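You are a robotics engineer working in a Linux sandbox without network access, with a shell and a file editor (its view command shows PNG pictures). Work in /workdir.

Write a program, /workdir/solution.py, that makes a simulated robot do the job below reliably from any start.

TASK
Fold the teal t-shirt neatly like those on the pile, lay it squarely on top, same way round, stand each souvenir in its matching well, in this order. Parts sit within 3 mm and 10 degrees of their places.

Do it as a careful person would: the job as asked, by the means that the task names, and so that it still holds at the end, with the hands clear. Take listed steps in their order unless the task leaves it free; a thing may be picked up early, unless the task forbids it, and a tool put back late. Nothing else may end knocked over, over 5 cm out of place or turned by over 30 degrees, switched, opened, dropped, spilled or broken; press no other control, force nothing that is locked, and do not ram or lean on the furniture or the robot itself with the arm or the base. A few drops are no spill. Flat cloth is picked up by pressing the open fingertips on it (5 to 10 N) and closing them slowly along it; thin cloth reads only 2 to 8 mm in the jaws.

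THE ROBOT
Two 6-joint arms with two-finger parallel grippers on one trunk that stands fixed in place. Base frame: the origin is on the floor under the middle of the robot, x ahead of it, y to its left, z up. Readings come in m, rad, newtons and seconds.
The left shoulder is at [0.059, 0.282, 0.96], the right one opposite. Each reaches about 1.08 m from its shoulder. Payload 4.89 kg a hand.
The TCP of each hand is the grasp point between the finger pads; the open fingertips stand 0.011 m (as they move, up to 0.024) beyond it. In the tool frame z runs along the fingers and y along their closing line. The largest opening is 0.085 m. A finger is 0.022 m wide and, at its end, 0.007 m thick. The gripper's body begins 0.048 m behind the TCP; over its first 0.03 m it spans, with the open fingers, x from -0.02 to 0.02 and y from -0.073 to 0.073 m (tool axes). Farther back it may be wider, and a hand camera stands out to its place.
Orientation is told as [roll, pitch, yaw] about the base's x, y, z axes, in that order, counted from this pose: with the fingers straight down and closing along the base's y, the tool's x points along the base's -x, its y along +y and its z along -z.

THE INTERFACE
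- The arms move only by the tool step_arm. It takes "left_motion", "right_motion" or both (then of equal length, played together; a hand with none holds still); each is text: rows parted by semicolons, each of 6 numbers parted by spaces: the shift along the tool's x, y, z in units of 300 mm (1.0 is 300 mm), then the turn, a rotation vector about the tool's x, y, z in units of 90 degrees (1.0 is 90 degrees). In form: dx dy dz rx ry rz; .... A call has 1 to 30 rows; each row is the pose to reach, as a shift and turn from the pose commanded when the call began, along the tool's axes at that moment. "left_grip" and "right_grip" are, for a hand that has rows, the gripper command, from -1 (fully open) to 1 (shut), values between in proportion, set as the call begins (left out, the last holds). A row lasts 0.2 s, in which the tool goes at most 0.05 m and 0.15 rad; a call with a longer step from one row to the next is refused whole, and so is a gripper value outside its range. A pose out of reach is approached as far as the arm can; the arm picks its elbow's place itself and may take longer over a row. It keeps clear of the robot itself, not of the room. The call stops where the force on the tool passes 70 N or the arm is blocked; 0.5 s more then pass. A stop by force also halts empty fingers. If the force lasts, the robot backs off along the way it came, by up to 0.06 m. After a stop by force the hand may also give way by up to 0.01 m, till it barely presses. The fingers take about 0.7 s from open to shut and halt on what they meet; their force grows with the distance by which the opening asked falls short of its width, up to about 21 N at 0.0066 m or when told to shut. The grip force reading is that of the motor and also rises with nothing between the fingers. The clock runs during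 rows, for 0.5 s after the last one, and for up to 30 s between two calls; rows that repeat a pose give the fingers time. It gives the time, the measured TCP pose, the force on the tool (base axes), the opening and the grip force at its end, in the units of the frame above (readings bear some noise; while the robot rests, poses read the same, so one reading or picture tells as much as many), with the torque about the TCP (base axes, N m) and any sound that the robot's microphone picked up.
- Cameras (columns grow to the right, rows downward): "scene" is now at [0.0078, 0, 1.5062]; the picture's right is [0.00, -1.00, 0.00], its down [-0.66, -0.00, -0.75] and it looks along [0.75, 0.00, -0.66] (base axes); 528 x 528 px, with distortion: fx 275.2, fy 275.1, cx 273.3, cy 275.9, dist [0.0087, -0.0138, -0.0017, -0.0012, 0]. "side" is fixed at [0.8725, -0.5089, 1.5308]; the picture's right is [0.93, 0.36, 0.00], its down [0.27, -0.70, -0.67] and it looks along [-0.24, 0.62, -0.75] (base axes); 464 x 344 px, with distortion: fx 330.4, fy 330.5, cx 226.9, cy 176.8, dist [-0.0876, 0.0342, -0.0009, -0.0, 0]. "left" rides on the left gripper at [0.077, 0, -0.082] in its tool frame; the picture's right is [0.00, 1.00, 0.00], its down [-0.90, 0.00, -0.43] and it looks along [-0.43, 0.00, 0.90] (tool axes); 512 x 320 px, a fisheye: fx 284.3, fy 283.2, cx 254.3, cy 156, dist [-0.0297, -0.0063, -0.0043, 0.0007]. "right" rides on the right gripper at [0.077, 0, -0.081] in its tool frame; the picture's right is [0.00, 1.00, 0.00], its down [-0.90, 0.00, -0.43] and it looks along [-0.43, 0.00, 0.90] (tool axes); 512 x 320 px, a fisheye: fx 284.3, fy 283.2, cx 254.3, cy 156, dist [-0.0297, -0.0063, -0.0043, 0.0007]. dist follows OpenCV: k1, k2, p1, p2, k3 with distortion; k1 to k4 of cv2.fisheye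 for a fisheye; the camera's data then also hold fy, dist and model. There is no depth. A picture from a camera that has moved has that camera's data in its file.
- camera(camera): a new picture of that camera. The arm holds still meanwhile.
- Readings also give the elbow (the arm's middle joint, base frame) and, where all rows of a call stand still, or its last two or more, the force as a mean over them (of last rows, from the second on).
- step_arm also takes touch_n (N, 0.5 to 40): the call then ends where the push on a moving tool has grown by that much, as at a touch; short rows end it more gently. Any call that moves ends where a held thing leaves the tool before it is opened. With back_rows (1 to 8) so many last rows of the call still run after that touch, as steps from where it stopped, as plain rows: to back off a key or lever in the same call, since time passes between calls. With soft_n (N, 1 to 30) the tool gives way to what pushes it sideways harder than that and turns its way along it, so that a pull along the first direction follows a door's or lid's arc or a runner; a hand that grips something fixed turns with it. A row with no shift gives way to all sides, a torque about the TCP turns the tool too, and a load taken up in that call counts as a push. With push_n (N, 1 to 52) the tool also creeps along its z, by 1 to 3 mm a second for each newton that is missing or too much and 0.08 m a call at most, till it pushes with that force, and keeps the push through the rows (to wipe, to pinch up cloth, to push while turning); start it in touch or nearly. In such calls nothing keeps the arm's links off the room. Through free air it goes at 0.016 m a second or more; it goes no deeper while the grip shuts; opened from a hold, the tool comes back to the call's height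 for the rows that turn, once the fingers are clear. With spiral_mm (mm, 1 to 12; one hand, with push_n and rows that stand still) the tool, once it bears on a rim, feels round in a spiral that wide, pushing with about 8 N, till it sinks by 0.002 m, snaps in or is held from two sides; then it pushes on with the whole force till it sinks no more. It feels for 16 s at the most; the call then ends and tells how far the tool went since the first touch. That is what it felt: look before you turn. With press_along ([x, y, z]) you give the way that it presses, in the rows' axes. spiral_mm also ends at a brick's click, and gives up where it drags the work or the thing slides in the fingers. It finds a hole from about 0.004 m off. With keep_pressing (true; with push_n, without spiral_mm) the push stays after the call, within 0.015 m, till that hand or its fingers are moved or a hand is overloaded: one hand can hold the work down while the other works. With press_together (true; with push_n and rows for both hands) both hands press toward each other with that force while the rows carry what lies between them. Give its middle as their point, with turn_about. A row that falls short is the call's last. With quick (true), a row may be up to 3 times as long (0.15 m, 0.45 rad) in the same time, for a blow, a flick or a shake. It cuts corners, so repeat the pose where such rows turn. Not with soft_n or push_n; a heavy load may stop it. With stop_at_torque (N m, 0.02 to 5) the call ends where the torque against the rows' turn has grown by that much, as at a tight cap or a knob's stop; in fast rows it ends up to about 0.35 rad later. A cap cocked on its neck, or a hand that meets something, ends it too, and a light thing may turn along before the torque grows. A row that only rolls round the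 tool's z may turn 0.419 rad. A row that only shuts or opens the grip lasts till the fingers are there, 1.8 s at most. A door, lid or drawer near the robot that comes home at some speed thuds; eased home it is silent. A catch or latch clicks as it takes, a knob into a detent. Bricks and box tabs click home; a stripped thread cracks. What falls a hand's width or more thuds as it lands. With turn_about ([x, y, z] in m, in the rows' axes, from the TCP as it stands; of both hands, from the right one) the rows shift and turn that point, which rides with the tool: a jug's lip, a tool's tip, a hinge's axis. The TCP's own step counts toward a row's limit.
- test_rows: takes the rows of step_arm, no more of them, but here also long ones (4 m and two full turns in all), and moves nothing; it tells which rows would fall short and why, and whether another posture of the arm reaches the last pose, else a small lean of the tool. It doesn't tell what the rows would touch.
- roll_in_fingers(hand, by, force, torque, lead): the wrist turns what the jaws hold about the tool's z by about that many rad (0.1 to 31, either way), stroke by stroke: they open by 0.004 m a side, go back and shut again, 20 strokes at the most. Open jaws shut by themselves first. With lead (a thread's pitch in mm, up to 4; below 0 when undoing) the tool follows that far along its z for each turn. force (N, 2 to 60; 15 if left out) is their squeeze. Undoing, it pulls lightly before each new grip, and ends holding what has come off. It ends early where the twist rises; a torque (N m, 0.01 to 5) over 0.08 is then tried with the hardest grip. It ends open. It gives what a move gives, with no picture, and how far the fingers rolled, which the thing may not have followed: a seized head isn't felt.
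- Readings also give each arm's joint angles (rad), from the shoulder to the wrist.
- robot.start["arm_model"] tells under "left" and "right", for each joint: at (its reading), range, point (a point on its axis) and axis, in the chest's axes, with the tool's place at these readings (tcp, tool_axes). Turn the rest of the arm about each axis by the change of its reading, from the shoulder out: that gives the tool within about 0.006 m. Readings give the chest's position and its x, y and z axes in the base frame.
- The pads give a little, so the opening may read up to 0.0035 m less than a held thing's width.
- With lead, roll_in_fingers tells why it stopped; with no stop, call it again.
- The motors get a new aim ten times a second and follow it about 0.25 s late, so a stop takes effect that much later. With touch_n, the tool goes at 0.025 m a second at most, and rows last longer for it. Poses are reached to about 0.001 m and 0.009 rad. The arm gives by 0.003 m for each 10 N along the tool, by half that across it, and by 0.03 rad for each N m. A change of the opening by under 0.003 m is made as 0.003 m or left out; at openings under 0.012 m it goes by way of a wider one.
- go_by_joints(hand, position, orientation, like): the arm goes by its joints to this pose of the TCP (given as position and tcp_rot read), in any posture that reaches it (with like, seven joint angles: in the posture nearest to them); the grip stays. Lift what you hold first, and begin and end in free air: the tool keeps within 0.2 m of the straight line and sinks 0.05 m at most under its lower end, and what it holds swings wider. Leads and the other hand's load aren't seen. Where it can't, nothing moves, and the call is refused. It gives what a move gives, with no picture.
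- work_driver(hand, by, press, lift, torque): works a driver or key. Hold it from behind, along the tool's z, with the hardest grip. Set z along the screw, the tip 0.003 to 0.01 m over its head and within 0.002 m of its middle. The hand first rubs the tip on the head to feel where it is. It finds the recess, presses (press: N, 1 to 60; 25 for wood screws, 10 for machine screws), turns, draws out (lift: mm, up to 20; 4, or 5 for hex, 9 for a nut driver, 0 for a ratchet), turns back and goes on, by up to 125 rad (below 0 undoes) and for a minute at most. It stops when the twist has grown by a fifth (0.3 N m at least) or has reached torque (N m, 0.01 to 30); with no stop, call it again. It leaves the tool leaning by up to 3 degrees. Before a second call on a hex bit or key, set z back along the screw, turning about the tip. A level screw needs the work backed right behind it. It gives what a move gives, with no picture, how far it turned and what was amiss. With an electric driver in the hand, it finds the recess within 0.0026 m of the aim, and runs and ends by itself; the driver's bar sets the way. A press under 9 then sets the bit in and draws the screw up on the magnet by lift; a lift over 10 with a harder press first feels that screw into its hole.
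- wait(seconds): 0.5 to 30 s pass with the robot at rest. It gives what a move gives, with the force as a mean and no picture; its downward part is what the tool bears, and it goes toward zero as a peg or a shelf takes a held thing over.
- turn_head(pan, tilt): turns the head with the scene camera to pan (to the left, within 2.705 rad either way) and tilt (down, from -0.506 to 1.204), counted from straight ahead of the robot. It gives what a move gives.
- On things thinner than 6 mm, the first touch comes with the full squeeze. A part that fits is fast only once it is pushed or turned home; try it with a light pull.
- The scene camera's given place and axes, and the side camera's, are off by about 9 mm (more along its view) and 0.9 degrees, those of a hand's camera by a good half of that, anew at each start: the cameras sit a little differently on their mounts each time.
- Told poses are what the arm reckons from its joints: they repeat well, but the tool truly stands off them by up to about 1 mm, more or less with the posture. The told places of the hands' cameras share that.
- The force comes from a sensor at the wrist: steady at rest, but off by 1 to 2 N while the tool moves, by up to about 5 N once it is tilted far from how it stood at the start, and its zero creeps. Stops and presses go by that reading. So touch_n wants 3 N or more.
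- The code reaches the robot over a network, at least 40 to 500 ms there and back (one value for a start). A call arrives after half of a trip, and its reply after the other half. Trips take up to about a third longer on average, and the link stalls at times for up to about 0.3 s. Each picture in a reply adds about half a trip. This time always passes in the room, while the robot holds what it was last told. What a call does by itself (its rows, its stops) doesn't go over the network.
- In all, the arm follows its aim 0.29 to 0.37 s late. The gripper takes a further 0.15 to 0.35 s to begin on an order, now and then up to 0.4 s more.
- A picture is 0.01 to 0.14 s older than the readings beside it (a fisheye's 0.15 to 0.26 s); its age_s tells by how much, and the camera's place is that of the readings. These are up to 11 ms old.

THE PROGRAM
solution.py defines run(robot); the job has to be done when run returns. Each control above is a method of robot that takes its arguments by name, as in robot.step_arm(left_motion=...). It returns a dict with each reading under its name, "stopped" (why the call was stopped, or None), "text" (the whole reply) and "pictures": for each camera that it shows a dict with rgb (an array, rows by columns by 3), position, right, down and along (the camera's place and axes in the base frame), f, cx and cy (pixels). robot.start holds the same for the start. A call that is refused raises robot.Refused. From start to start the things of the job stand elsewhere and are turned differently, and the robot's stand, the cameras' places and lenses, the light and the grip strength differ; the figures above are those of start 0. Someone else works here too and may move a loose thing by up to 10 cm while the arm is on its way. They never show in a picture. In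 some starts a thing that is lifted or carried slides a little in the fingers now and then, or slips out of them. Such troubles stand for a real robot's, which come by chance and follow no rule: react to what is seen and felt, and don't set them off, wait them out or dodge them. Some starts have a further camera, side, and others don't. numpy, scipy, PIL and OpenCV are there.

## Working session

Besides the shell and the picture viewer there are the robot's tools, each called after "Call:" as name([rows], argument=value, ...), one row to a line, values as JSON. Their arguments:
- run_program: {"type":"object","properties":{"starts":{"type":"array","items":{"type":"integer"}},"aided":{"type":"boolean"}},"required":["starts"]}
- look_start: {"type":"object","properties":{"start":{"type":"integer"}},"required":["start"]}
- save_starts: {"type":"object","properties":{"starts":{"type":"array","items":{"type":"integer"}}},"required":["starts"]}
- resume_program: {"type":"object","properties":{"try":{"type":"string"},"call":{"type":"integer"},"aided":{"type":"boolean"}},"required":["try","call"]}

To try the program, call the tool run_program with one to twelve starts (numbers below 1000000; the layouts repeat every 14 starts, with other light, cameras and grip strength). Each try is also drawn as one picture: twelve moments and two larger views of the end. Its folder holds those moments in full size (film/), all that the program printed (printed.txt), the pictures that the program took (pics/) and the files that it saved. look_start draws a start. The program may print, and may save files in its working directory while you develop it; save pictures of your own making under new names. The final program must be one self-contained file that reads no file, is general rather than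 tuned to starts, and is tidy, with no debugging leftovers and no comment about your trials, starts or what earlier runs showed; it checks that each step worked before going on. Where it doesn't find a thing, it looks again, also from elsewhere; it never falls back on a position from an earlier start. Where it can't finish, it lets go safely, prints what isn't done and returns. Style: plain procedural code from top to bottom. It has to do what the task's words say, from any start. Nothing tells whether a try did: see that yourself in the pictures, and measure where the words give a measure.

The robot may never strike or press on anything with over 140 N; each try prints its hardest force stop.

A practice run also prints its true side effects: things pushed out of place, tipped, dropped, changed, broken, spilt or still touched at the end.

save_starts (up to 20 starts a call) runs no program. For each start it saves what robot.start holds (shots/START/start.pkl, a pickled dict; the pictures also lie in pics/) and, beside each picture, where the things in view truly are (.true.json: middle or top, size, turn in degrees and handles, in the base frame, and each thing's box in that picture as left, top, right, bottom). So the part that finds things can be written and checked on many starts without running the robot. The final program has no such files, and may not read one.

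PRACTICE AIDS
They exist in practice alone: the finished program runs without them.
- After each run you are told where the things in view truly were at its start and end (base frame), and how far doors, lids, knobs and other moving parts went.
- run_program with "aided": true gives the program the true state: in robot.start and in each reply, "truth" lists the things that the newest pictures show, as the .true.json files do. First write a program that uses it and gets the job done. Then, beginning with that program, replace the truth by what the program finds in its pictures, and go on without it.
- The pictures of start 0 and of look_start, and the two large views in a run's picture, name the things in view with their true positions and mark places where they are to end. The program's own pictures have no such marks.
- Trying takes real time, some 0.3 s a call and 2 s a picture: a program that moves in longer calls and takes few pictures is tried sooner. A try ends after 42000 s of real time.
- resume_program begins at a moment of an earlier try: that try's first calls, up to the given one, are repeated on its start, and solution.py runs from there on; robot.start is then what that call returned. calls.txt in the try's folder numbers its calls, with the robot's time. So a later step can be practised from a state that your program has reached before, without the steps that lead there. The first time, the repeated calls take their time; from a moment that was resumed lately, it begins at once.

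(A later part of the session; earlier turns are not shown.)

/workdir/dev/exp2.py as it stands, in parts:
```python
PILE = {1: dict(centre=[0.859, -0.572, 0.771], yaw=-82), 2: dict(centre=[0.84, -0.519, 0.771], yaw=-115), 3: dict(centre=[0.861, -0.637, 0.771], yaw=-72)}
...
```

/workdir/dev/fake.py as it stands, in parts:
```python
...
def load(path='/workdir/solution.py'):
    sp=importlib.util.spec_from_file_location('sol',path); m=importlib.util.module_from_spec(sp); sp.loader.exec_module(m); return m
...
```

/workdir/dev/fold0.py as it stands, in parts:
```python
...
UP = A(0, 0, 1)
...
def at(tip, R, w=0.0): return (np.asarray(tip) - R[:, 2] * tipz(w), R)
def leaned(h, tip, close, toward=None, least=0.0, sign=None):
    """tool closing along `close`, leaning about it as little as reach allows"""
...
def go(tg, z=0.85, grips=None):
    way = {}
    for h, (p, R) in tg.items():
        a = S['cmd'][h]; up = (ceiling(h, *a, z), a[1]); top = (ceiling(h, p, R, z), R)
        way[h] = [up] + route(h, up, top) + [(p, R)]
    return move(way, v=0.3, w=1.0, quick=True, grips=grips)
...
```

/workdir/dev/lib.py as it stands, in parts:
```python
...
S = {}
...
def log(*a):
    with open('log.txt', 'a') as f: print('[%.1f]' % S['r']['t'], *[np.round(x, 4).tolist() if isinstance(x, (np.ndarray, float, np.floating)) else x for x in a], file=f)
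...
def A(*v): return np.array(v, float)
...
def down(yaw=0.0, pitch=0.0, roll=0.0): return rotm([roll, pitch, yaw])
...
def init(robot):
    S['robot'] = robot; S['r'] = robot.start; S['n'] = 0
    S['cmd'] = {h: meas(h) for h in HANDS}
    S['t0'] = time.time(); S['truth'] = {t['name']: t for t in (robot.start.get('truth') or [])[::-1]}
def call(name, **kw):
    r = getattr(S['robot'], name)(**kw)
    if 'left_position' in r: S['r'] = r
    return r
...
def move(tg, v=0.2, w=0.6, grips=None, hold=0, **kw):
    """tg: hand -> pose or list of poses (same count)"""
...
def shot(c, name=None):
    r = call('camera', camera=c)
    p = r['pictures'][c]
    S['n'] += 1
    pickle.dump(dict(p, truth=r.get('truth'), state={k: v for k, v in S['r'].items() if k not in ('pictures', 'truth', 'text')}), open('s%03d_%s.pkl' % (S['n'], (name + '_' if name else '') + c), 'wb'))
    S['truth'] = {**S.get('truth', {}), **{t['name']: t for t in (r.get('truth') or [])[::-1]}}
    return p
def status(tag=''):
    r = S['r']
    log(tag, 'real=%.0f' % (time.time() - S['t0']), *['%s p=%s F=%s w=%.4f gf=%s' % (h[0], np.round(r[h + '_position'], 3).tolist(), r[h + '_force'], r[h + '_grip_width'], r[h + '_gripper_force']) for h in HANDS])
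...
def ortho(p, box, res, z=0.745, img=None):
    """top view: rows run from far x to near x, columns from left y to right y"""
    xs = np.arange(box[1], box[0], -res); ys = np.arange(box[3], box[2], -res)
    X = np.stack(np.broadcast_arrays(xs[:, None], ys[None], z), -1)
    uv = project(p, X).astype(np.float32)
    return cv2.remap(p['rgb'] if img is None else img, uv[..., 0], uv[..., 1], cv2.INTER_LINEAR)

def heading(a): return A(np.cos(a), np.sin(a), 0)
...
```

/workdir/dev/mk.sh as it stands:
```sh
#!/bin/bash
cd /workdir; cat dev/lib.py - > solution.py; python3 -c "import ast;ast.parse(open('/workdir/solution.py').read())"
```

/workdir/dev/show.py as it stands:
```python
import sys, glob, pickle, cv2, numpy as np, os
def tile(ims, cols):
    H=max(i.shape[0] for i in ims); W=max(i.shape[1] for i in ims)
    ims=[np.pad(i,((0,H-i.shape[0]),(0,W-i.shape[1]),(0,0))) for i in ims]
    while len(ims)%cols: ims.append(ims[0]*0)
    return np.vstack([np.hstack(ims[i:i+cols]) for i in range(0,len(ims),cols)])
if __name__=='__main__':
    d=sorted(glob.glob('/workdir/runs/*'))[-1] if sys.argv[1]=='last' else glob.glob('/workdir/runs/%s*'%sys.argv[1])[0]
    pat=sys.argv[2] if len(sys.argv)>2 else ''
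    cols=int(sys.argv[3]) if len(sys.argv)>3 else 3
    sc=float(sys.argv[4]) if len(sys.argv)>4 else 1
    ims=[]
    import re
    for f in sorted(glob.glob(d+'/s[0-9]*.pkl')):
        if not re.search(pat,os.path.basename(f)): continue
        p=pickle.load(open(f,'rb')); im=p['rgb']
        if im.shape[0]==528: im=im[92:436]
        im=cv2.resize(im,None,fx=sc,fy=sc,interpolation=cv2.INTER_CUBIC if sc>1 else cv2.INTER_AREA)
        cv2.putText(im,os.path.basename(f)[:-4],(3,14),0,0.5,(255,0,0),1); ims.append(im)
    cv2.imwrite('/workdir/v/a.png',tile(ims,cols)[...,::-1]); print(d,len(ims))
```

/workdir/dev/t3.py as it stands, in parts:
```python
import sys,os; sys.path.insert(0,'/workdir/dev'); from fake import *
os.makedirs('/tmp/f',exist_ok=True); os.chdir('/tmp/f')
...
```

View /workdir/v/a.png

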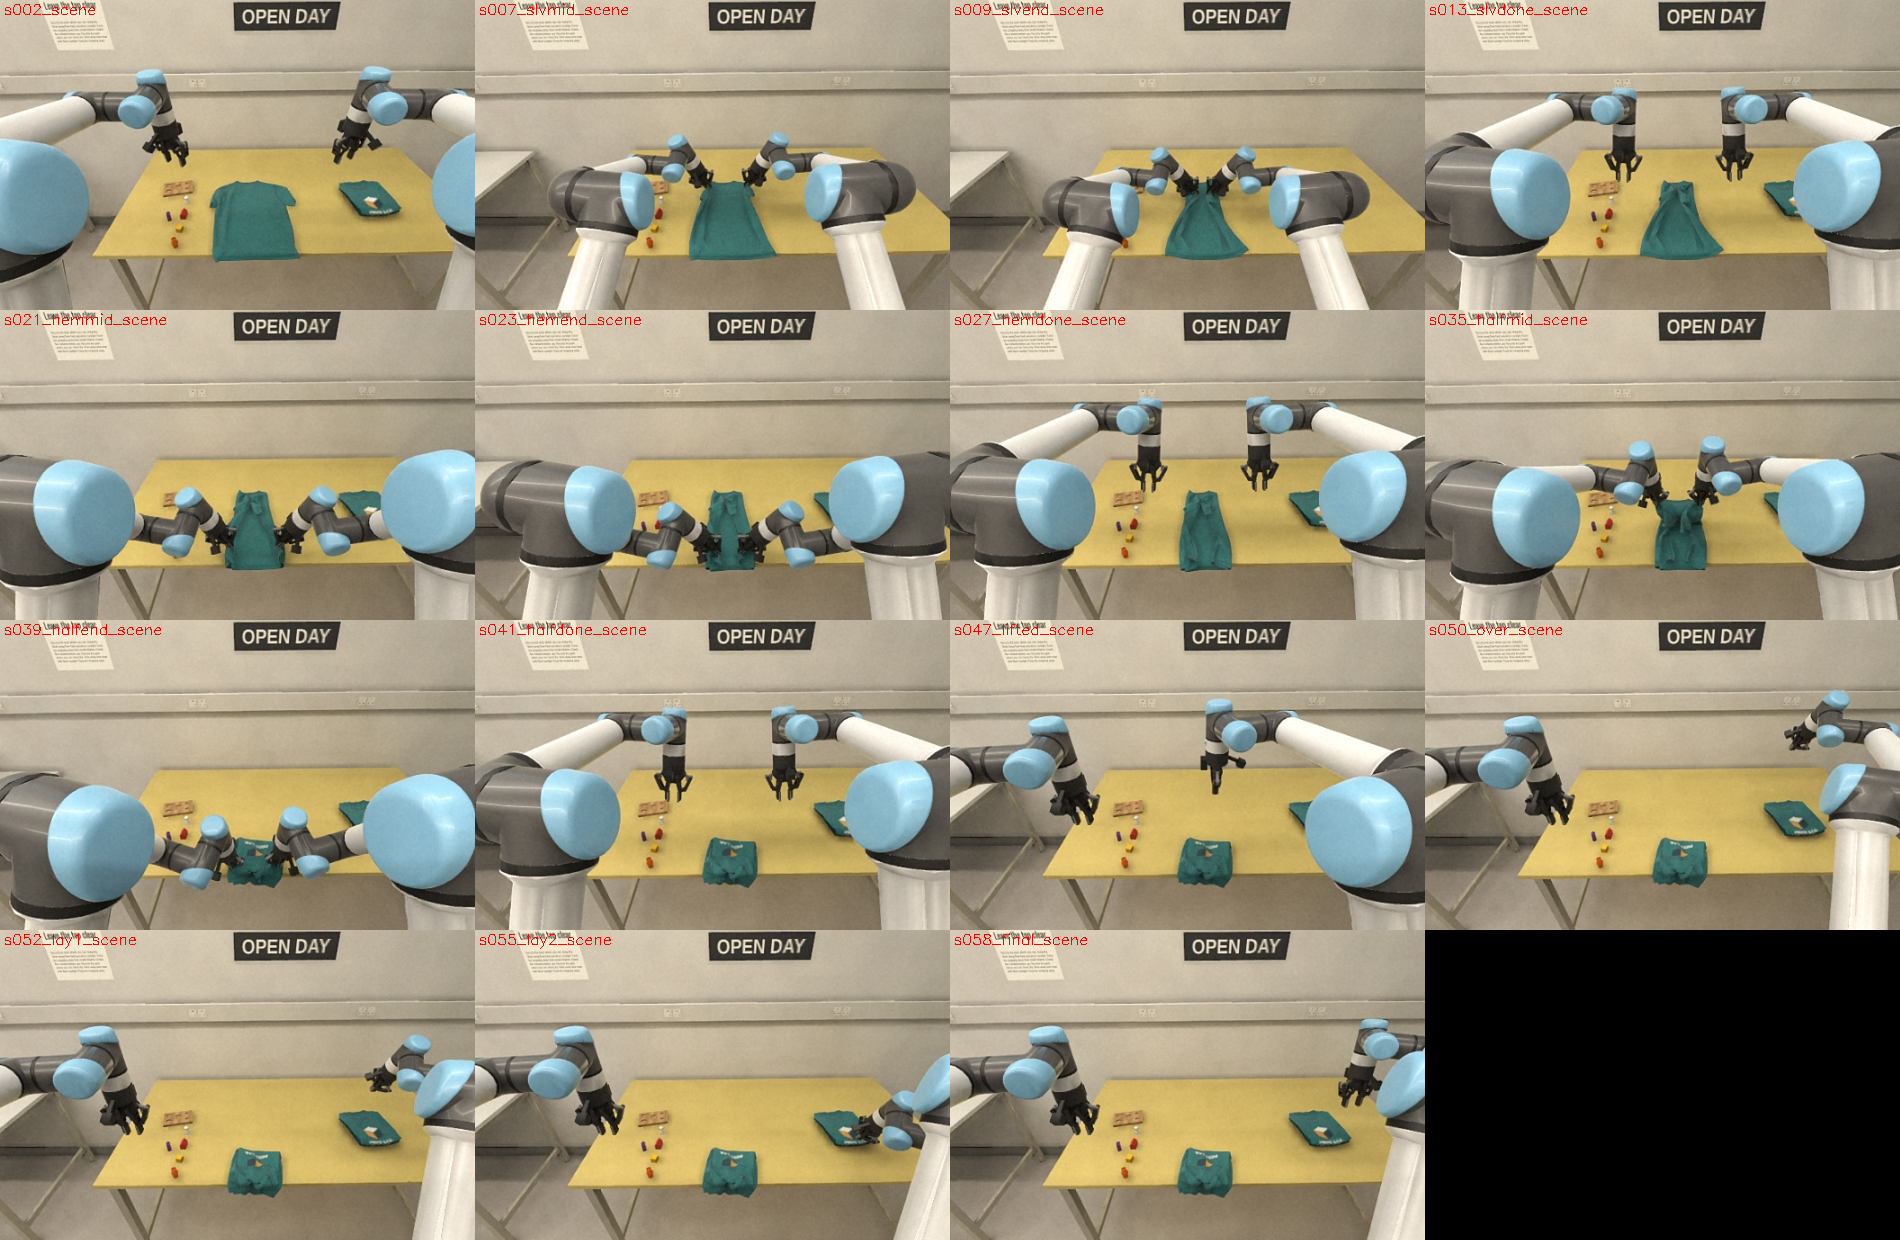

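```bash
cd /workdir; cat > dev/top.py <<'EOF'
import sys,glob,pickle,re,os; sys.path.insert(0,'/workdir/dev')
from lib import *; from show import tile
def top(p,box,res,z,label=''):
    im=ortho(p,box,res,z).copy()
    for y in np.arange(np.ceil(box[2]*20)/20,box[3],0.05):
        u=int((box[3]-y)/res); cv2.line(im,(u,0),(u,6),(255,0,0),1)
        if round(y*20)%2==0: cv2.putText(im,'%.1f'%y,(u-10,18),0,0.35,(255,0,0),1)
    for x in np.arange(np.ceil(box[0]*20)/20,box[1],0.05):
        v=int((box[1]-x)/res); cv2.line(im,(0,v),(6,v),(255,0,0),1)
        if round(x*20)%2==0: cv2.putText(im,'%.1f'%x,(8,v+4),0,0.35,(255,0,0),1)
    cv2.putText(im,label,(5,im.shape[0]-6),0,0.45,(255,0,0),1)
    return im
if __name__=='__main__':
    ims=[]; box=eval(sys.argv[3]); res=float(sys.argv[4]); cols=int(sys.argv[5]); z=float(sys.argv[6]) if len(sys.argv)>6 else 0.745
    for r in sys.argv[1].split(','):
      for d in sorted(glob.glob('/workdir/runs/%s'%r)):
        for f in sorted(glob.glob(d+'/s[0-9]*.pkl')):
            if re.search(sys.argv[2],os.path.basename(f)): ims.append(top(pickle.load(open(f,'rb')),box,res,z,d.split('start')[-1]+' '+os.path.basename(f)[:-4]))
    cv2.imwrite('/workdir/v/a.png',tile(ims,cols)[...,::-1]); print(len(ims))
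EOF
python3 dev/top.py 007_start4,008_start6 'done_(left|right)' '(0.48,1.08,-0.25,0.2)' 0.0015 6; cut -c1-200 runs/008_start6/log.txt
```

```text
12
[172.5] pitdown real=13 l p=[0.78, 0.151, 0.764] F=[-0.8, 0.2, 4.6] w=0.0456 gf=0.9 r p=[0.779, -0.186, 0.765] F=[0.7, -0.4, 5.6] w=0.0456 gf=1.1
[179.3] pitnipped real=104 l p=[0.78, 0.15, 0.767] F=[1.0, -2.5, 7.8] w=0.0020 gf=29.6 r p=[0.779, -0.185, 0.768] F=[0.8, 1.9, 9.5] w=0.0052 gf=6.0
[181.9] mid real=151 l p=[0.779, 0.079, 0.825] F=[0.1, -0.4, -0.1] w=0.0020 gf=30.1 r p=[0.778, -0.113, 0.826] F=[1.0, 0.3, 1.7] w=0.0040 gf=2.8
[184.2] end real=184 l p=[0.779, 0.024, 0.779] F=[-0.4, -0.1, 0.9] w=0.0020 gf=29.9 r p=[0.778, -0.059, 0.78] F=[1.1, -0.6, 2.0] w=0.0040 gf=3.6
[190.9] truth pitdone {'name': 'teal t-shirt', 'centre': [0.774, -0.024, 0.749], 'corners': [[0.957, 0.09, 0.748], [0.563, 0.129, 0.724], [0.597, -0.207, 0.743], [0.969, -0.118, 0.746]], 'top_z': 0.79
[196.5] hemdown real=258 l p=[0.601, 0.149, 0.763] F=[0.4, 0.3, 2.4] w=0.0452 gf=0.2 r p=[0.6, -0.185, 0.764] F=[-0.2, -0.2, 6.0] w=0.0456 gf=1.2
[200.1] hemnipped real=295 l p=[0.6, 0.15, 0.765] F=[-1.1, 0.0, 6.7] w=0.0000 gf=24.3 r p=[0.6, -0.184, 0.767] F=[1.6, -0.8, 10.9] w=0.0036 gf=29.6
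[202.7] mid real=333 l p=[0.6, 0.079, 0.824] F=[0.2, -0.5, -0.1] w=0.0000 gf=23.9 r p=[0.598, -0.114, 0.824] F=[1.0, -0.3, 1.6] w=0.0036 gf=29.5
[204.8] end real=362 l p=[0.6, 0.026, 0.778] F=[0.1, -0.8, 0.4] w=0.0000 gf=24.1 r p=[0.598, -0.061, 0.779] F=[0.9, -1.2, 2.3] w=0.0036 gf=29.7
[212.4] truth hemdone {'name': 'teal t-shirt', 'centre': [0.772, -0.021, 0.749], 'corners': [[0.561, 0.114, 0.724], [0.546, -0.105, 0.73], [0.969, -0.118, 0.746], [0.964, 0.083, 0.747]], 'top_z': 0.78
[217.7] halfdown real=421 l p=[0.59, 0.076, 0.763] F=[-0.2, -0.7, 4.8] w=0.0555 gf=1.1 r p=[0.59, -0.11, 0.764] F=[-0.4, 0.3, 9.3] w=0.0555 gf=2.8
[221.5] halfnipped real=468 l p=[0.59, 0.074, 0.767] F=[1.1, -7.4, 13.1] w=0.0040 gf=30.0 r p=[0.59, -0.109, 0.769] F=[-0.2, 4.7, 16.9] w=0.0036 gf=29.9
[224.9] mid real=519 l p=[0.796, 0.071, 0.902] F=[-0.6, -3.7, 0.0] w=0.0040 gf=30.0 r p=[0.796, -0.106, 0.894] F=[1.3, 2.7, 0.9] w=0.0036 gf=29.4
[228.4] end real=578 l p=[0.946, 0.07, 0.786] F=[1.1, -3.3, 0.7] w=0.0040 gf=29.5 r p=[0.947, -0.108, 0.787] F=[0.1, 2.1, 2.7] w=0.0036 gf=29.6
[234.5] truth halfdone {'name': 'teal t-shirt', 'centre': [0.901, -0.012, 0.757], 'corners': [[0.821, 0.095, 0.764], [0.821, -0.117, 0.757], [0.982, -0.108, 0.771], [0.98, 0.102, 0.748]], 'top_z': 0.7
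[242.7] edgedown real=656 l p=[0.55, 0.35, 1.05] F=[0.2, -0.6, -0.1] w=0.0300 gf=0.0 r p=[0.787, -0.02, 0.761] F=[2.0, -0.1, 8.6] w=0.0668 gf=3.7
[245.5] edgenipped real=692 l p=[0.549, 0.35, 1.05] F=[0.3, -0.6, 0.1] w=0.0300 gf=0.1 r p=[0.786, -0.02, 0.767] F=[-3.3, -0.4, 19.9] w=0.0016 gf=29.4
[248.6] lifted real=724 l p=[0.55, 0.35, 1.049] F=[0.2, -0.2, -0.1] w=0.0300 gf=0.1 r p=[0.703, -0.06, 1.045] F=[0.8, -0.2, -0.7] w=0.0012 gf=29.5
[248.6] {'centre': [0.84, -0.519, 0.771], 'yaw': -115}
[257.3] over real=813 l p=[0.549, 0.35, 1.05] F=[0.0, 0.0, -0.4] w=0.0300 gf=0.1 r p=[0.965, -0.576, 1.071] F=[0.8, -0.2, 0.7] w=0.0012 gf=29.4
[263.3] laid real=898 l p=[0.55, 0.35, 1.049] F=[0.4, -0.1, -0.2] w=0.0300 gf=0.0 r p=[0.737, -0.47, 0.816] F=[1.7, -1.4, 1.2] w=0.0016 gf=29.4
[270.3] truth final {'name': 'teal t-shirt', 'centre': [0.879, -0.552, 0.808], 'corners': [[0.972, -0.489, 0.819], [0.743, -0.492, 0.799], [0.862, -0.636, 0.789], [0.978, -0.616, 0.819]], 'top_z': 0.8
```

View /workdir/v/a.png

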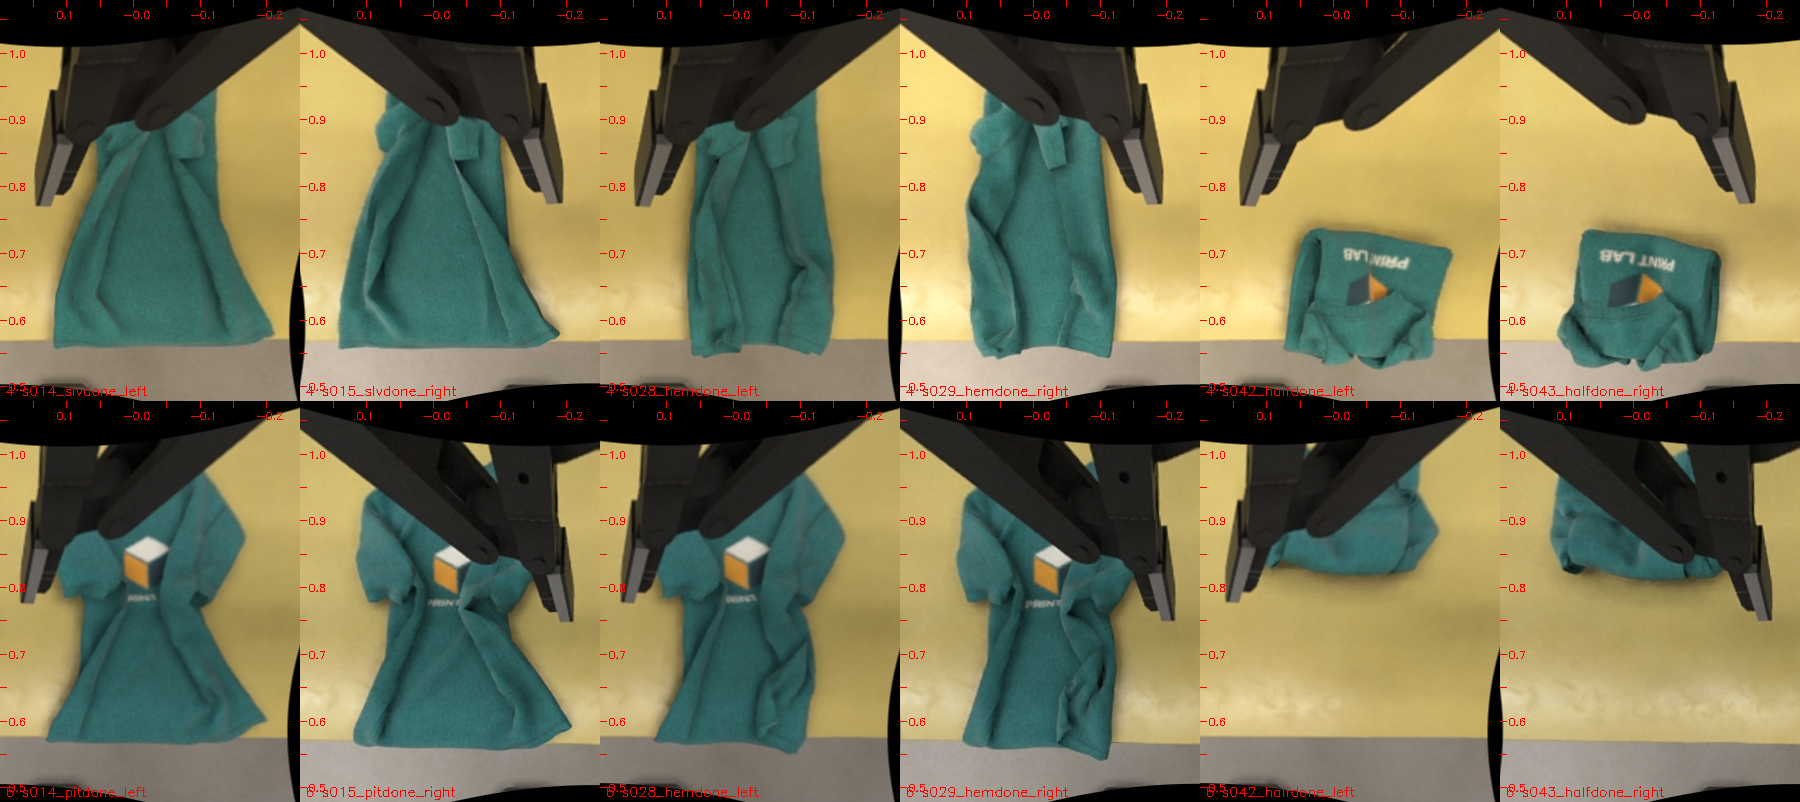

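```bash
cd /workdir; python3 dev/show.py 008_start6 '(halfmid|halfend|halfdone|lifted|over|lay1|lay2|final)_(scene|side)|(edgepre|edgenip|lifted|lay1|lay2|final)_right' 4 0.95
```

```text
/workdir/runs/008_start6 22
```

View /workdir/v/a.png

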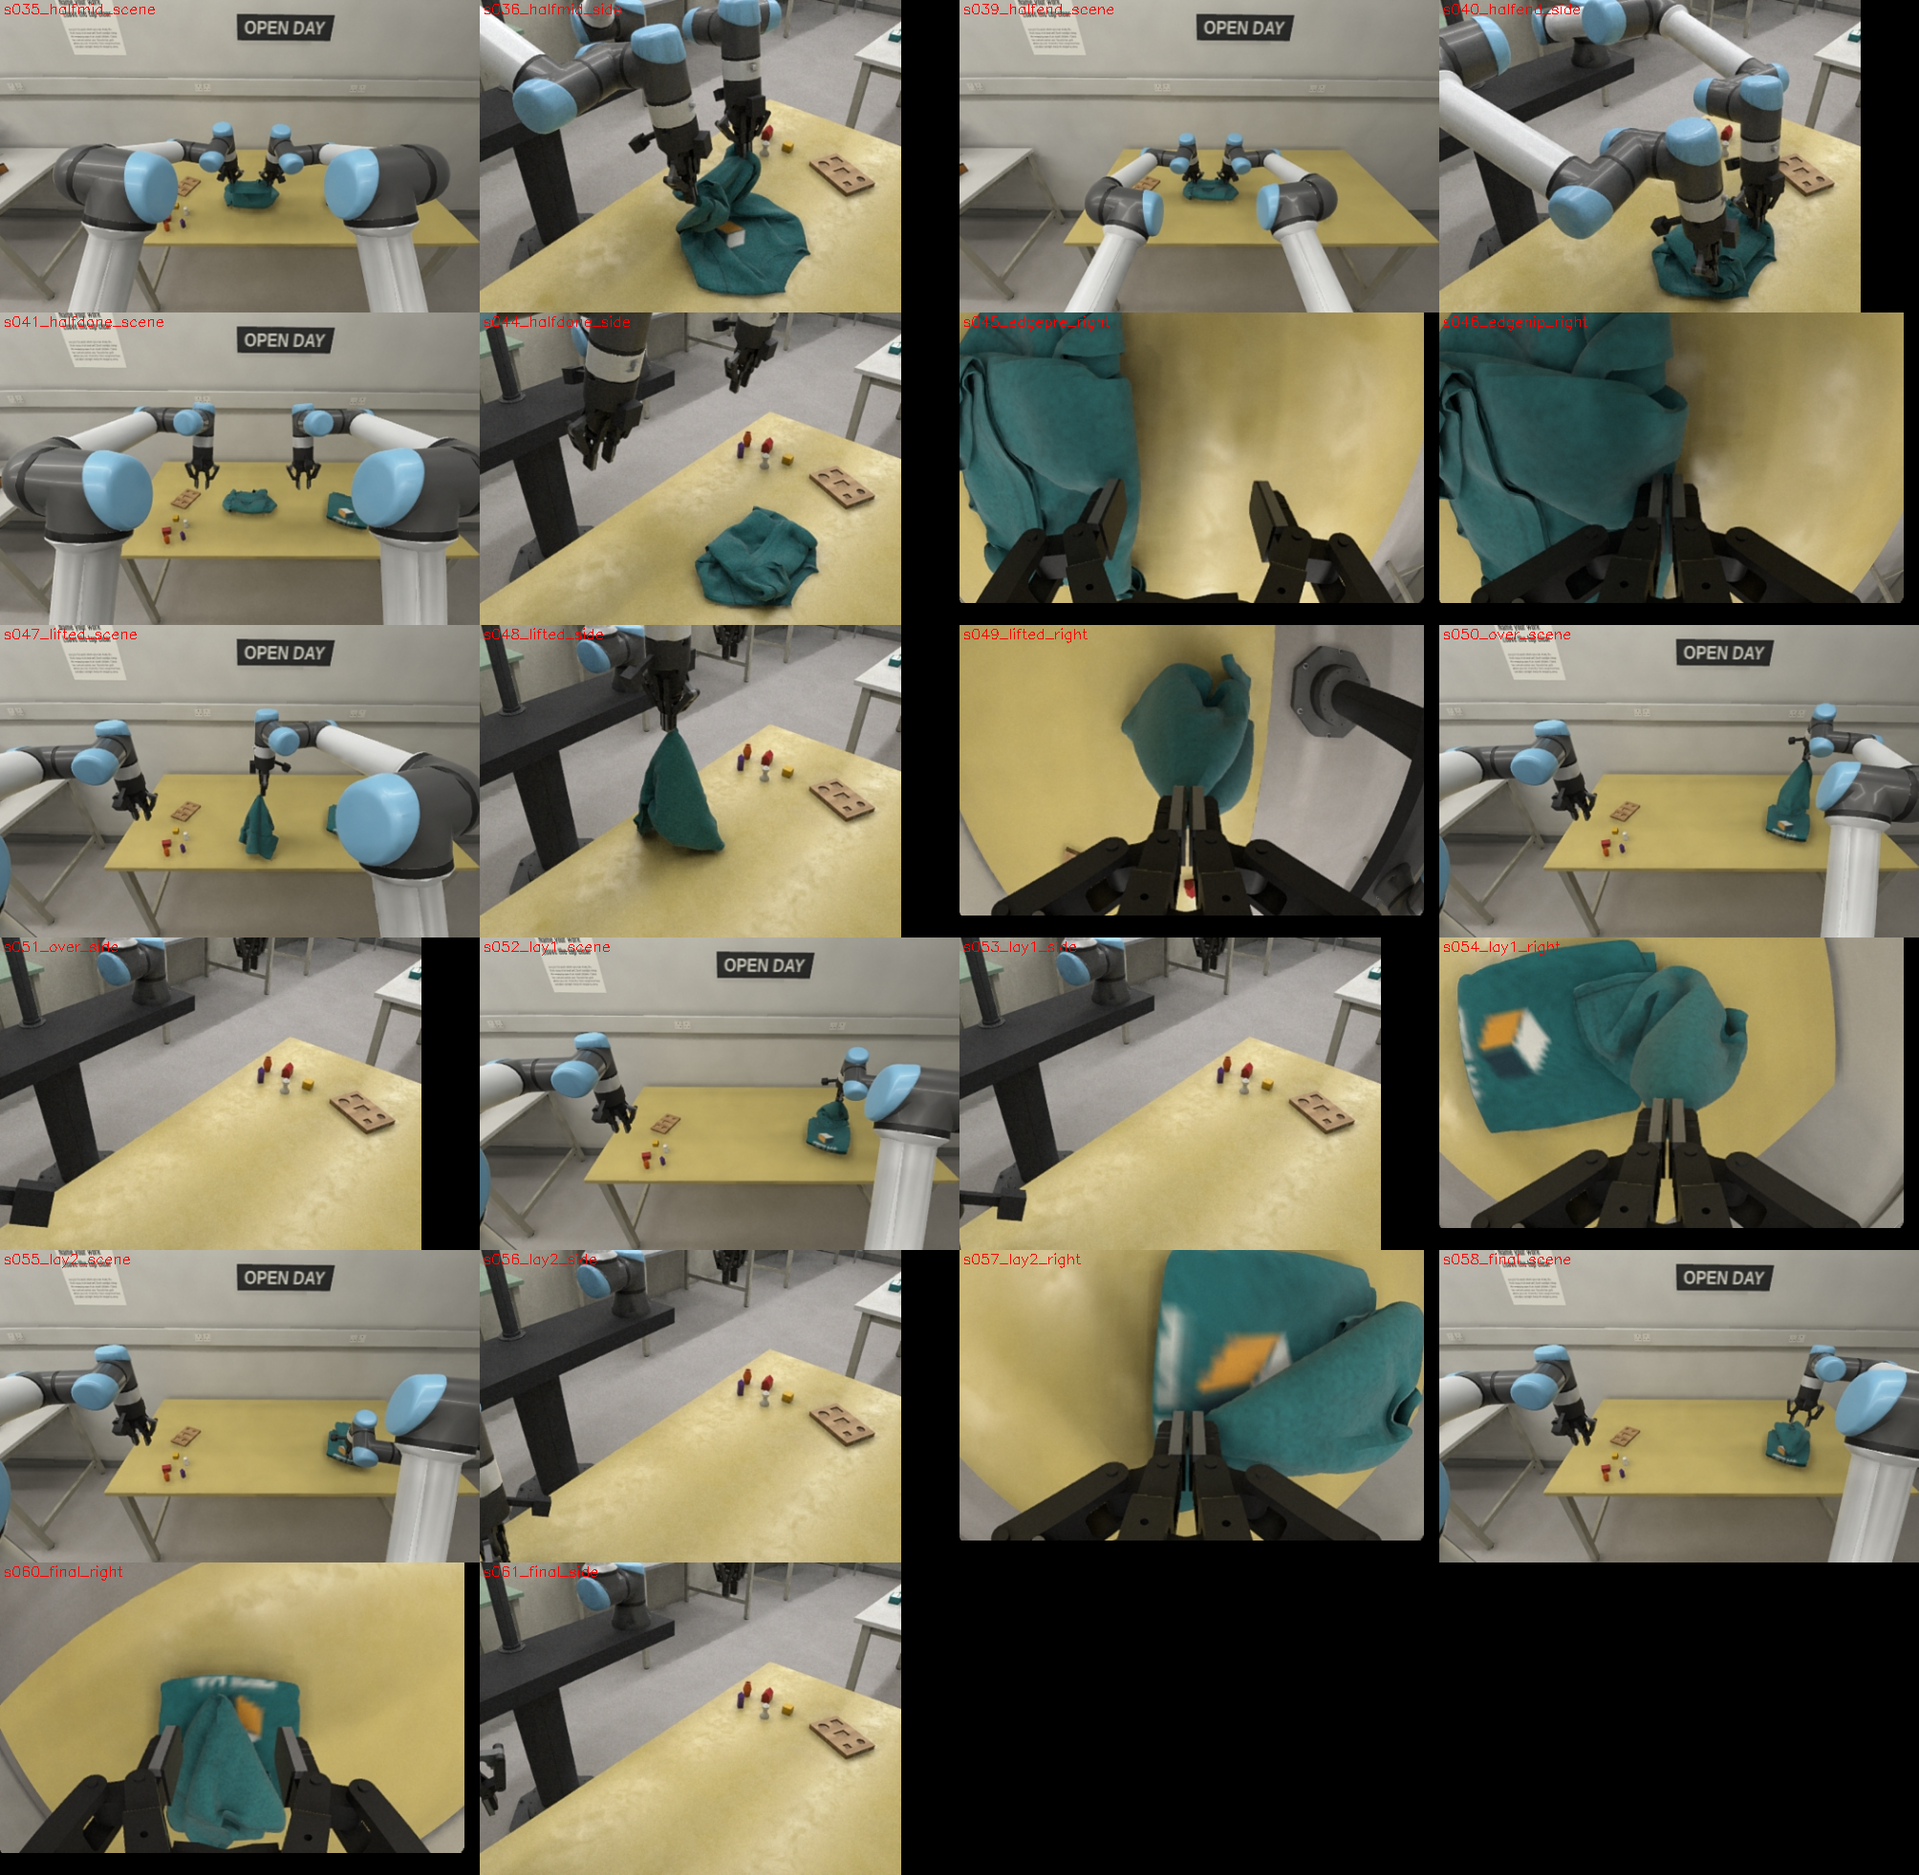

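```bash
cd /workdir
cat > dev/exp3.py <<'EOF'
def piles(tag):
    r = call('camera', camera='right'); S['n'] += 1
    pickle.dump(dict(r['pictures']['right'], truth=r['truth']), open('s%03d_%s_right.pkl' % (S['n'], tag), 'wb'))
    t = [t for t in r['truth'] if t['name'].startswith('folded')]; log(tag, [(x['centre'], x['yaw'], x['tilt']) for x in t]); return t
def run(robot):
    init(robot); h = 'right'
    move({h: (A(0.72, -0.55, 1.0), down(0, -0.25))}, v=0.3, w=1, quick=True)
    t = piles('first')[0]; c = np.array(t['centre']) * [1, 1, 0]; d = heading(np.radians(t['yaw'] + 90)); l = np.cross(UP, d)
    R = leaned(h, c - l * 0.14 + UP * 0.75, d)
    go({h: at(c - l * 0.145 + UP * 0.748, R, 0.085)}); status('beside'); shot(h, 'beside')
    r = move({h: at(c - l * 0.09 + UP * 0.748, R, 0.085)}, v=0.05, touch_n=15); status('pushed'); shot(h, 'pushed')
    move({h: [(S['cmd'][h][0] - l * 0.02, None), (A(0.72, -0.55, 1.0), down(0, -0.25))]}, v=0.3, w=1, quick=True)
    t = piles('after')[0]; c = np.array(t['centre']) * [1, 1, 0]
    R = leaned(h, c - d * 0.05 + UP * 0.8, l)
    go({h: at(c - d * 0.05 + UP * 0.795, R, 0.085)})
    r = move({h: at(c - d * 0.05 + UP * 0.765, R, 0.085)}, v=0.05, touch_n=8); status('top')
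    move({h: (S['cmd'][h][0] - d * 0.04, None)}, v=0.05, push_n=8); status('dragged')
    move({h: [(S['cmd'][h][0] + UP * 0.04, None), (A(0.72, -0.55, 1.0), down(0, -0.25))]}, v=0.3, w=1, quick=True)
    piles('after2')
EOF
cat dev/fold0.py dev/exp3.py | dev/mk.sh
```

```text
(no output)
```

Call:
run_program(starts=[8], aided=true)

```text
start 8: the program ran to its end; ended at 20 s after 13 calls; force stops 0; side effects: none; picture: runs/009_start8/film.png
truly, at the start (base frame, m): teal t-shirt middle [0.85, -0.216, 0.766], its own corners (two of the hem, then the upper outer ends) [[0.805, -0.255, 0.746], [0.815, -0.202, 0.742], [0.87, -0.245, 0.741], [0.803, -0.078, 0.747]], the middle of its top edge [0.876, -0.167, 0.742], 20% lying open; souvenir stand middle [0.823, 0.086, 0.747], turned -4.0 degrees; white souvenir pawn middle [0.82, 0.266, 0.762], turned 59.0 degrees; yellow souvenir cube middle [0.883, 0.304, 0.752], turned 54.0 degrees; red souvenir house middle [0.711, 0.308, 0.758], turned -83.0 degrees; purple souvenir tower middle [0.64, 0.168, 0.767], turned 102.0 degrees; orange souvenir vase middle [0.636, 0.23, 0.763], turned 82.0 degrees; folded teal t-shirt middle [0.745, -0.529, 0.771], turned -77.0 degrees; folded teal t-shirt middle [0.758, -0.528, 0.75], turned -80.0 degrees
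truly, at the end (base frame, m): teal t-shirt middle [0.85, -0.216, 0.766], its own corners (two of the hem, then the upper outer ends) [[0.805, -0.255, 0.746], [0.815, -0.202, 0.742], [0.87, -0.245, 0.741], [0.803, -0.078, 0.747]], the middle of its top edge [0.876, -0.167, 0.742], 20% lying open; souvenir stand middle [0.823, 0.086, 0.747], turned -4.0 degrees; white souvenir pawn middle [0.82, 0.266, 0.762], turned 59.0 degrees; yellow souvenir cube middle [0.883, 0.304, 0.752], turned 54.0 degrees; red souvenir house middle [0.711, 0.308, 0.758], turned -83.0 degrees; purple souvenir tower middle [0.64, 0.168, 0.767], turned 102.0 degrees; orange souvenir vase middle [0.636, 0.23, 0.763], turned 82.0 degrees; folded teal t-shirt middle [0.701, -0.509, 0.771], turned -72.0 degrees; folded teal t-shirt middle [0.715, -0.506, 0.75], turned -75.0 degrees
```

```bash
cd /workdir; cut -c1-300 runs/009*/log.txt; python3 dev/show.py 009 '' 3 1
```

```text
[2.6] first [([0.745, -0.529, 0.771], -77.0, 0), ([0.758, -0.528, 0.75], -80.0, 0)]
[6.6] beside real=10 l p=[0.665, 0.296, 1.026] F=[0.3, 0.4, 0.2] w=0.0850 gf=0.0 r p=[0.778, -0.67, 0.759] F=[0.1, -0.2, 0.5] w=0.0850 gf=0.1
[10.5] pushed real=20 l p=[0.665, 0.296, 1.026] F=[0.0, 0.4, 0.3] w=0.0850 gf=0.2 r p=[0.765, -0.617, 0.759] F=[0.1, -0.8, -0.7] w=0.0850 gf=0.0
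[12.9] after [([0.729, -0.503, 0.771], -72.0, 0), ([0.742, -0.5, 0.75], -75.0, 0)]
[16.5]    !! stopped in row 3 (right hand): the force on the tool changed by as much as was asked; the commanded pose now l []
[16.5] top real=30 l p=[0.664, 0.296, 1.026] F=[-0.4, 0.2, -0.1] w=0.0850 gf=0.1 r p=[0.68, -0.514, 0.792] F=[0.1, -0.5, -1.0] w=0.0850 gf=0.0
[18.1] dragged real=35 l p=[0.664, 0.296, 1.026] F=[-0.3, 0.4, 0.0] w=0.0850 gf=0.0 r p=[0.642, -0.523, 0.788] F=[2.2, 0.5, 3.5] w=0.0850 gf=0.1
[20.0] after2 [([0.701, -0.509, 0.771], -72.0, 0), ([0.715, -0.506, 0.75], -75.0, 0)]
/workdir/runs/009_start8 5
```

View /workdir/v/a.png

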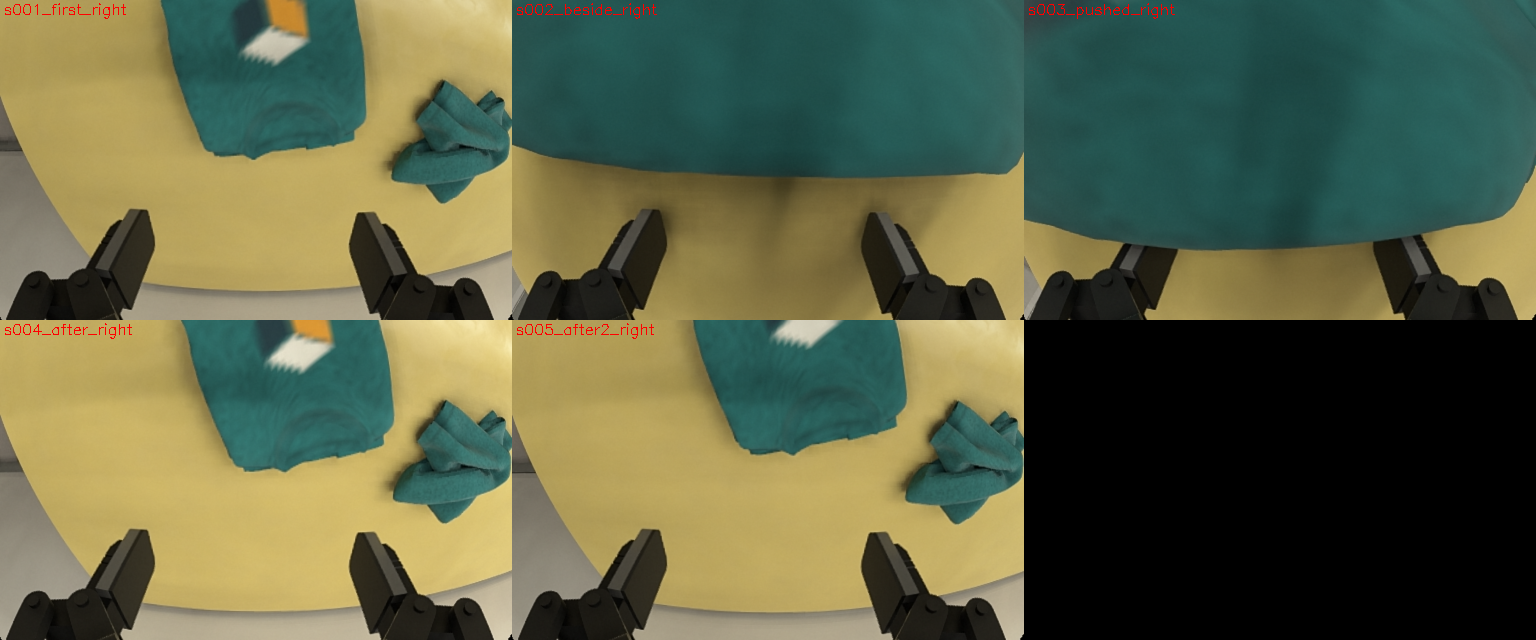

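```bash
cd /workdir
for k in 0 1 2 3 4 5 6 7 8 9 10 11; do echo "== $k"; grep -E "pair|corners diag |side|tip " runs/006_start$k/log.txt | cut -c1-220; done
python3 - <<'EOF'
import sys,glob,pickle; sys.path.insert(0,'/workdir/dev')
from lib import *; from show import tile
ims=[]
for k in (0,1,2,3,4,5,6,8,9,10,11,7):
    for c in ('scene','left','right'):
        f=glob.glob(f'/workdir/runs/006_start{k}/s*_diag_{c}.pkl')[0]; im=pickle.load(open(f,'rb'))['rgb']
        im=cv2.resize(im[170:330,150:400],(312,200),interpolation=cv2.INTER_CUBIC) if c=='scene' else cv2.resize(im,(320,200),interpolation=cv2.INTER_AREA)
        cv2.putText(im,f'{k}{c[0]}',(3,14),0,0.5,(255,0,0),1); ims.append(im)
cv2.imwrite('/workdir/v/a.png',tile(ims,6)[...,::-1])
EOF
```

```text
== 0
[107.5] tip [0.6065, 0.0029, 1.115] true 2 [0.64, -0.019, 1.108] err [-0.0335, 0.0219, 0.007]
[131.6] tip [0.6869, 0.0752, 1.044] true 0 [0.569, 0.024, 1.009] err [0.1179, 0.0512, 0.035]
[139.5] pair 2 0 0.528
[143.5] corners diag [[0.752, -0.315, 1.138], [0.796, -0.107, 0.956], [0.761, 0.221, 1.122], [0.791, -0.173, 0.811]] neck [0.787, 0.096, 0.907] open 0.18
[143.5] side -1.0 0.194
== 1
[141.9] tip [0.5858, 0.0366, 1.1407] true 3 [0.576, 0.046, 1.132] err [0.0098, -0.0094, 0.0087]
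[163.4] tip [0.5592, -0.0473, 1.0447] true 1 [0.556, -0.051, 1.028] err [0.0032, 0.0037, 0.0167]
[170.9] pair 3 1 0.4973
[174.7] corners diag [[0.709, -0.082, 0.939], [0.754, -0.278, 1.11], [0.781, -0.126, 0.785], [0.747, 0.23, 1.127]] neck [0.769, 0.132, 0.91] open 0.19
== 2
[119.0] tip [0.5738, 0.0322, 1.1345] true 2 [0.681, -0.015, 1.13] err [-0.1072, 0.0472, 0.0045]
[141.8] tip [0.5847, -0.0262, 1.0097] true 0 [0.585, -0.029, 1.0] err [-0.0003, 0.0028, 0.0097]
[150.0] pair 2 0 0.5323
[153.8] corners diag [[0.752, -0.318, 1.126], [0.718, -0.092, 0.931], [0.761, 0.218, 1.121], [0.798, -0.185, 0.818]] neck [0.773, 0.084, 0.906] open 0.18
[153.8] side 1.0 0.219
== 3
[106.1] tip [0.6143, -0.0193, 1.1053] true 2 [0.619, -0.025, 1.1] err [-0.0047, 0.0057, 0.0053]
[123.1] tip [0.6338, 0.0074, 1.0673] true 0 [0.62, 0.003, 1.037] err [0.0138, 0.0044, 0.0303]
[128.8] pair 2 0 0.5
[132.5] corners diag [[0.75, -0.304, 1.134], [0.743, -0.06, 0.928], [0.752, 0.226, 1.127], [0.781, -0.174, 0.845]] neck [0.783, 0.098, 0.93] open 0.17
== 4
[81.0] tip [0.6172, -0.0271, 1.1111] true 2 [0.632, -0.027, 1.102] err [-0.0148, -0.0001, 0.0091]
[94.6] tip [0.5912, -0.0034, 1.0585] true 0 [0.609, 0.018, 1.031] err [-0.0178, -0.0214, 0.0275]
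[103.1] pair 2 0 0.506
[106.6] corners diag [[0.755, -0.3, 1.134], [0.74, -0.069, 0.923], [0.755, 0.22, 1.134], [0.783, -0.161, 0.814]] neck [0.774, 0.104, 0.913] open 0.15
[106.6] side 1.0 0.227
== 5
[101.2] tip [0.6107, -0.0095, 1.1085] true 2 [0.613, -0.012, 1.1] err [-0.0023, 0.0025, 0.0085]
[120.2] tip [0.6097, -0.0111, 1.0487] true 0 [0.601, -0.011, 1.041] err [0.0087, -0.0001, 0.0077]
[126.5] pair 2 0 0.4933
[130.1] corners diag [[0.749, -0.303, 1.141], [0.738, -0.078, 0.943], [0.743, 0.231, 1.128], [0.786, -0.163, 0.83]] neck [0.779, 0.106, 0.93] open 0.16
== 6
[93.8] tip [0.5698, 0.0566, 1.1433] true 3 [0.571, 0.059, 1.13] err [-0.0012, -0.0024, 0.0133]
[111.2] tip [0.5601, -0.0679, 1.0388] true 1 [0.564, -0.058, 1.031] err [-0.0039, -0.0099, 0.0078]
[120.5] pair 3 1 0.5032
[124.2] corners diag [[0.718, -0.065, 0.927], [0.75, -0.308, 1.136], [0.773, -0.159, 0.815], [0.744, 0.239, 1.134]] neck [0.771, 0.112, 0.917] open 0.17
[124.2] side 1.0 0.223
== 7
[97.5] tip [0.5808, 0.0507, 1.131] true 2 [0.687, -0.001, 1.119] err [-0.1062, 0.0517, 0.012]
[116.5] tip [0.5799, -0.0458, 1.1326] true 1 [0.627, 0.012, 1.157] err [-0.0471, -0.0578, -0.0244]
[125.3] pair 2 1 0.38
[128.7] corners diag [[0.733, -0.206, 1.066], [0.76, -0.222, 1.123], [0.761, 0.129, 1.131], [0.74, 0.184, 1.175]] neck [0.767, 0.105, 0.934] open 0.18
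== 8
[68.5] tip [0.5983, 0.0618, 1.1454] true 3 [0.602, 0.067, 1.135] err [-0.0037, -0.0052, 0.0104]
[83.0] tip [0.5594, -0.0615, 1.0413] true 1 [0.554, -0.06, 1.03] err [0.0054, -0.0015, 0.0113]
[91.5] pair 3 1 0.5007
[95.1] corners diag [[0.735, -0.076, 0.941], [0.741, -0.327, 1.146], [0.759, -0.187, 0.844], [0.745, 0.233, 1.136]] neck [0.771, 0.087, 0.93] open 0.18
[95.1] side 1.0 0.209
== 9
[70.4] tip [0.5798, 0.0053, 1.1326] true 2 [0.619, -0.034, 1.093] err [-0.0392, 0.0393, 0.0396]
[89.0] tip [0.6117, -0.053, 1.044] true 0 [0.597, -0.051, 1.028] err [0.0147, -0.002, 0.016]
[99.0] pair 2 0 0.498
[102.7] corners diag [[0.743, -0.31, 1.125], [0.73, -0.086, 0.934], [0.756, 0.217, 1.139], [0.793, -0.189, 0.841]] neck [0.787, 0.082, 0.928] open 0.17
== 10
[96.8] tip [0.5962, 0.0408, 1.1493] true 2 [0.641, -0.031, 1.103] err [-0.0448, 0.0718, 0.0463]
[115.1] tip [0.5873, 0.0243, 1.0557] true 0 [0.59, 0.026, 1.034] err [-0.0027, -0.0017, 0.0217]
[124.2] pair 2 0 0.4863
[127.5] corners diag [[0.748, -0.294, 1.114], [0.806, -0.119, 1.004], [0.754, 0.212, 1.132], [0.794, -0.177, 0.843]] neck [0.791, 0.092, 0.935] open 0.19
== 11
[125.2] tip [0.6338, -0.0362, 1.1005] true 2 [0.632, -0.041, 1.099] err [0.0018, 0.0048, 0.0015]
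[141.8] tip [0.6178, -0.0358, 1.0781] true 0 [0.609, -0.032, 1.042] err [0.0088, -0.0038, 0.0361]
[147.2] pair 2 0 0.495
[150.8] corners diag [[0.749, -0.301, 1.132], [0.736, -0.067, 0.929], [0.752, 0.221, 1.143], [0.78, -0.177, 0.857]] neck [0.782, 0.094, 0.944] open 0.17
[150.8] side 1.0 0.221
```

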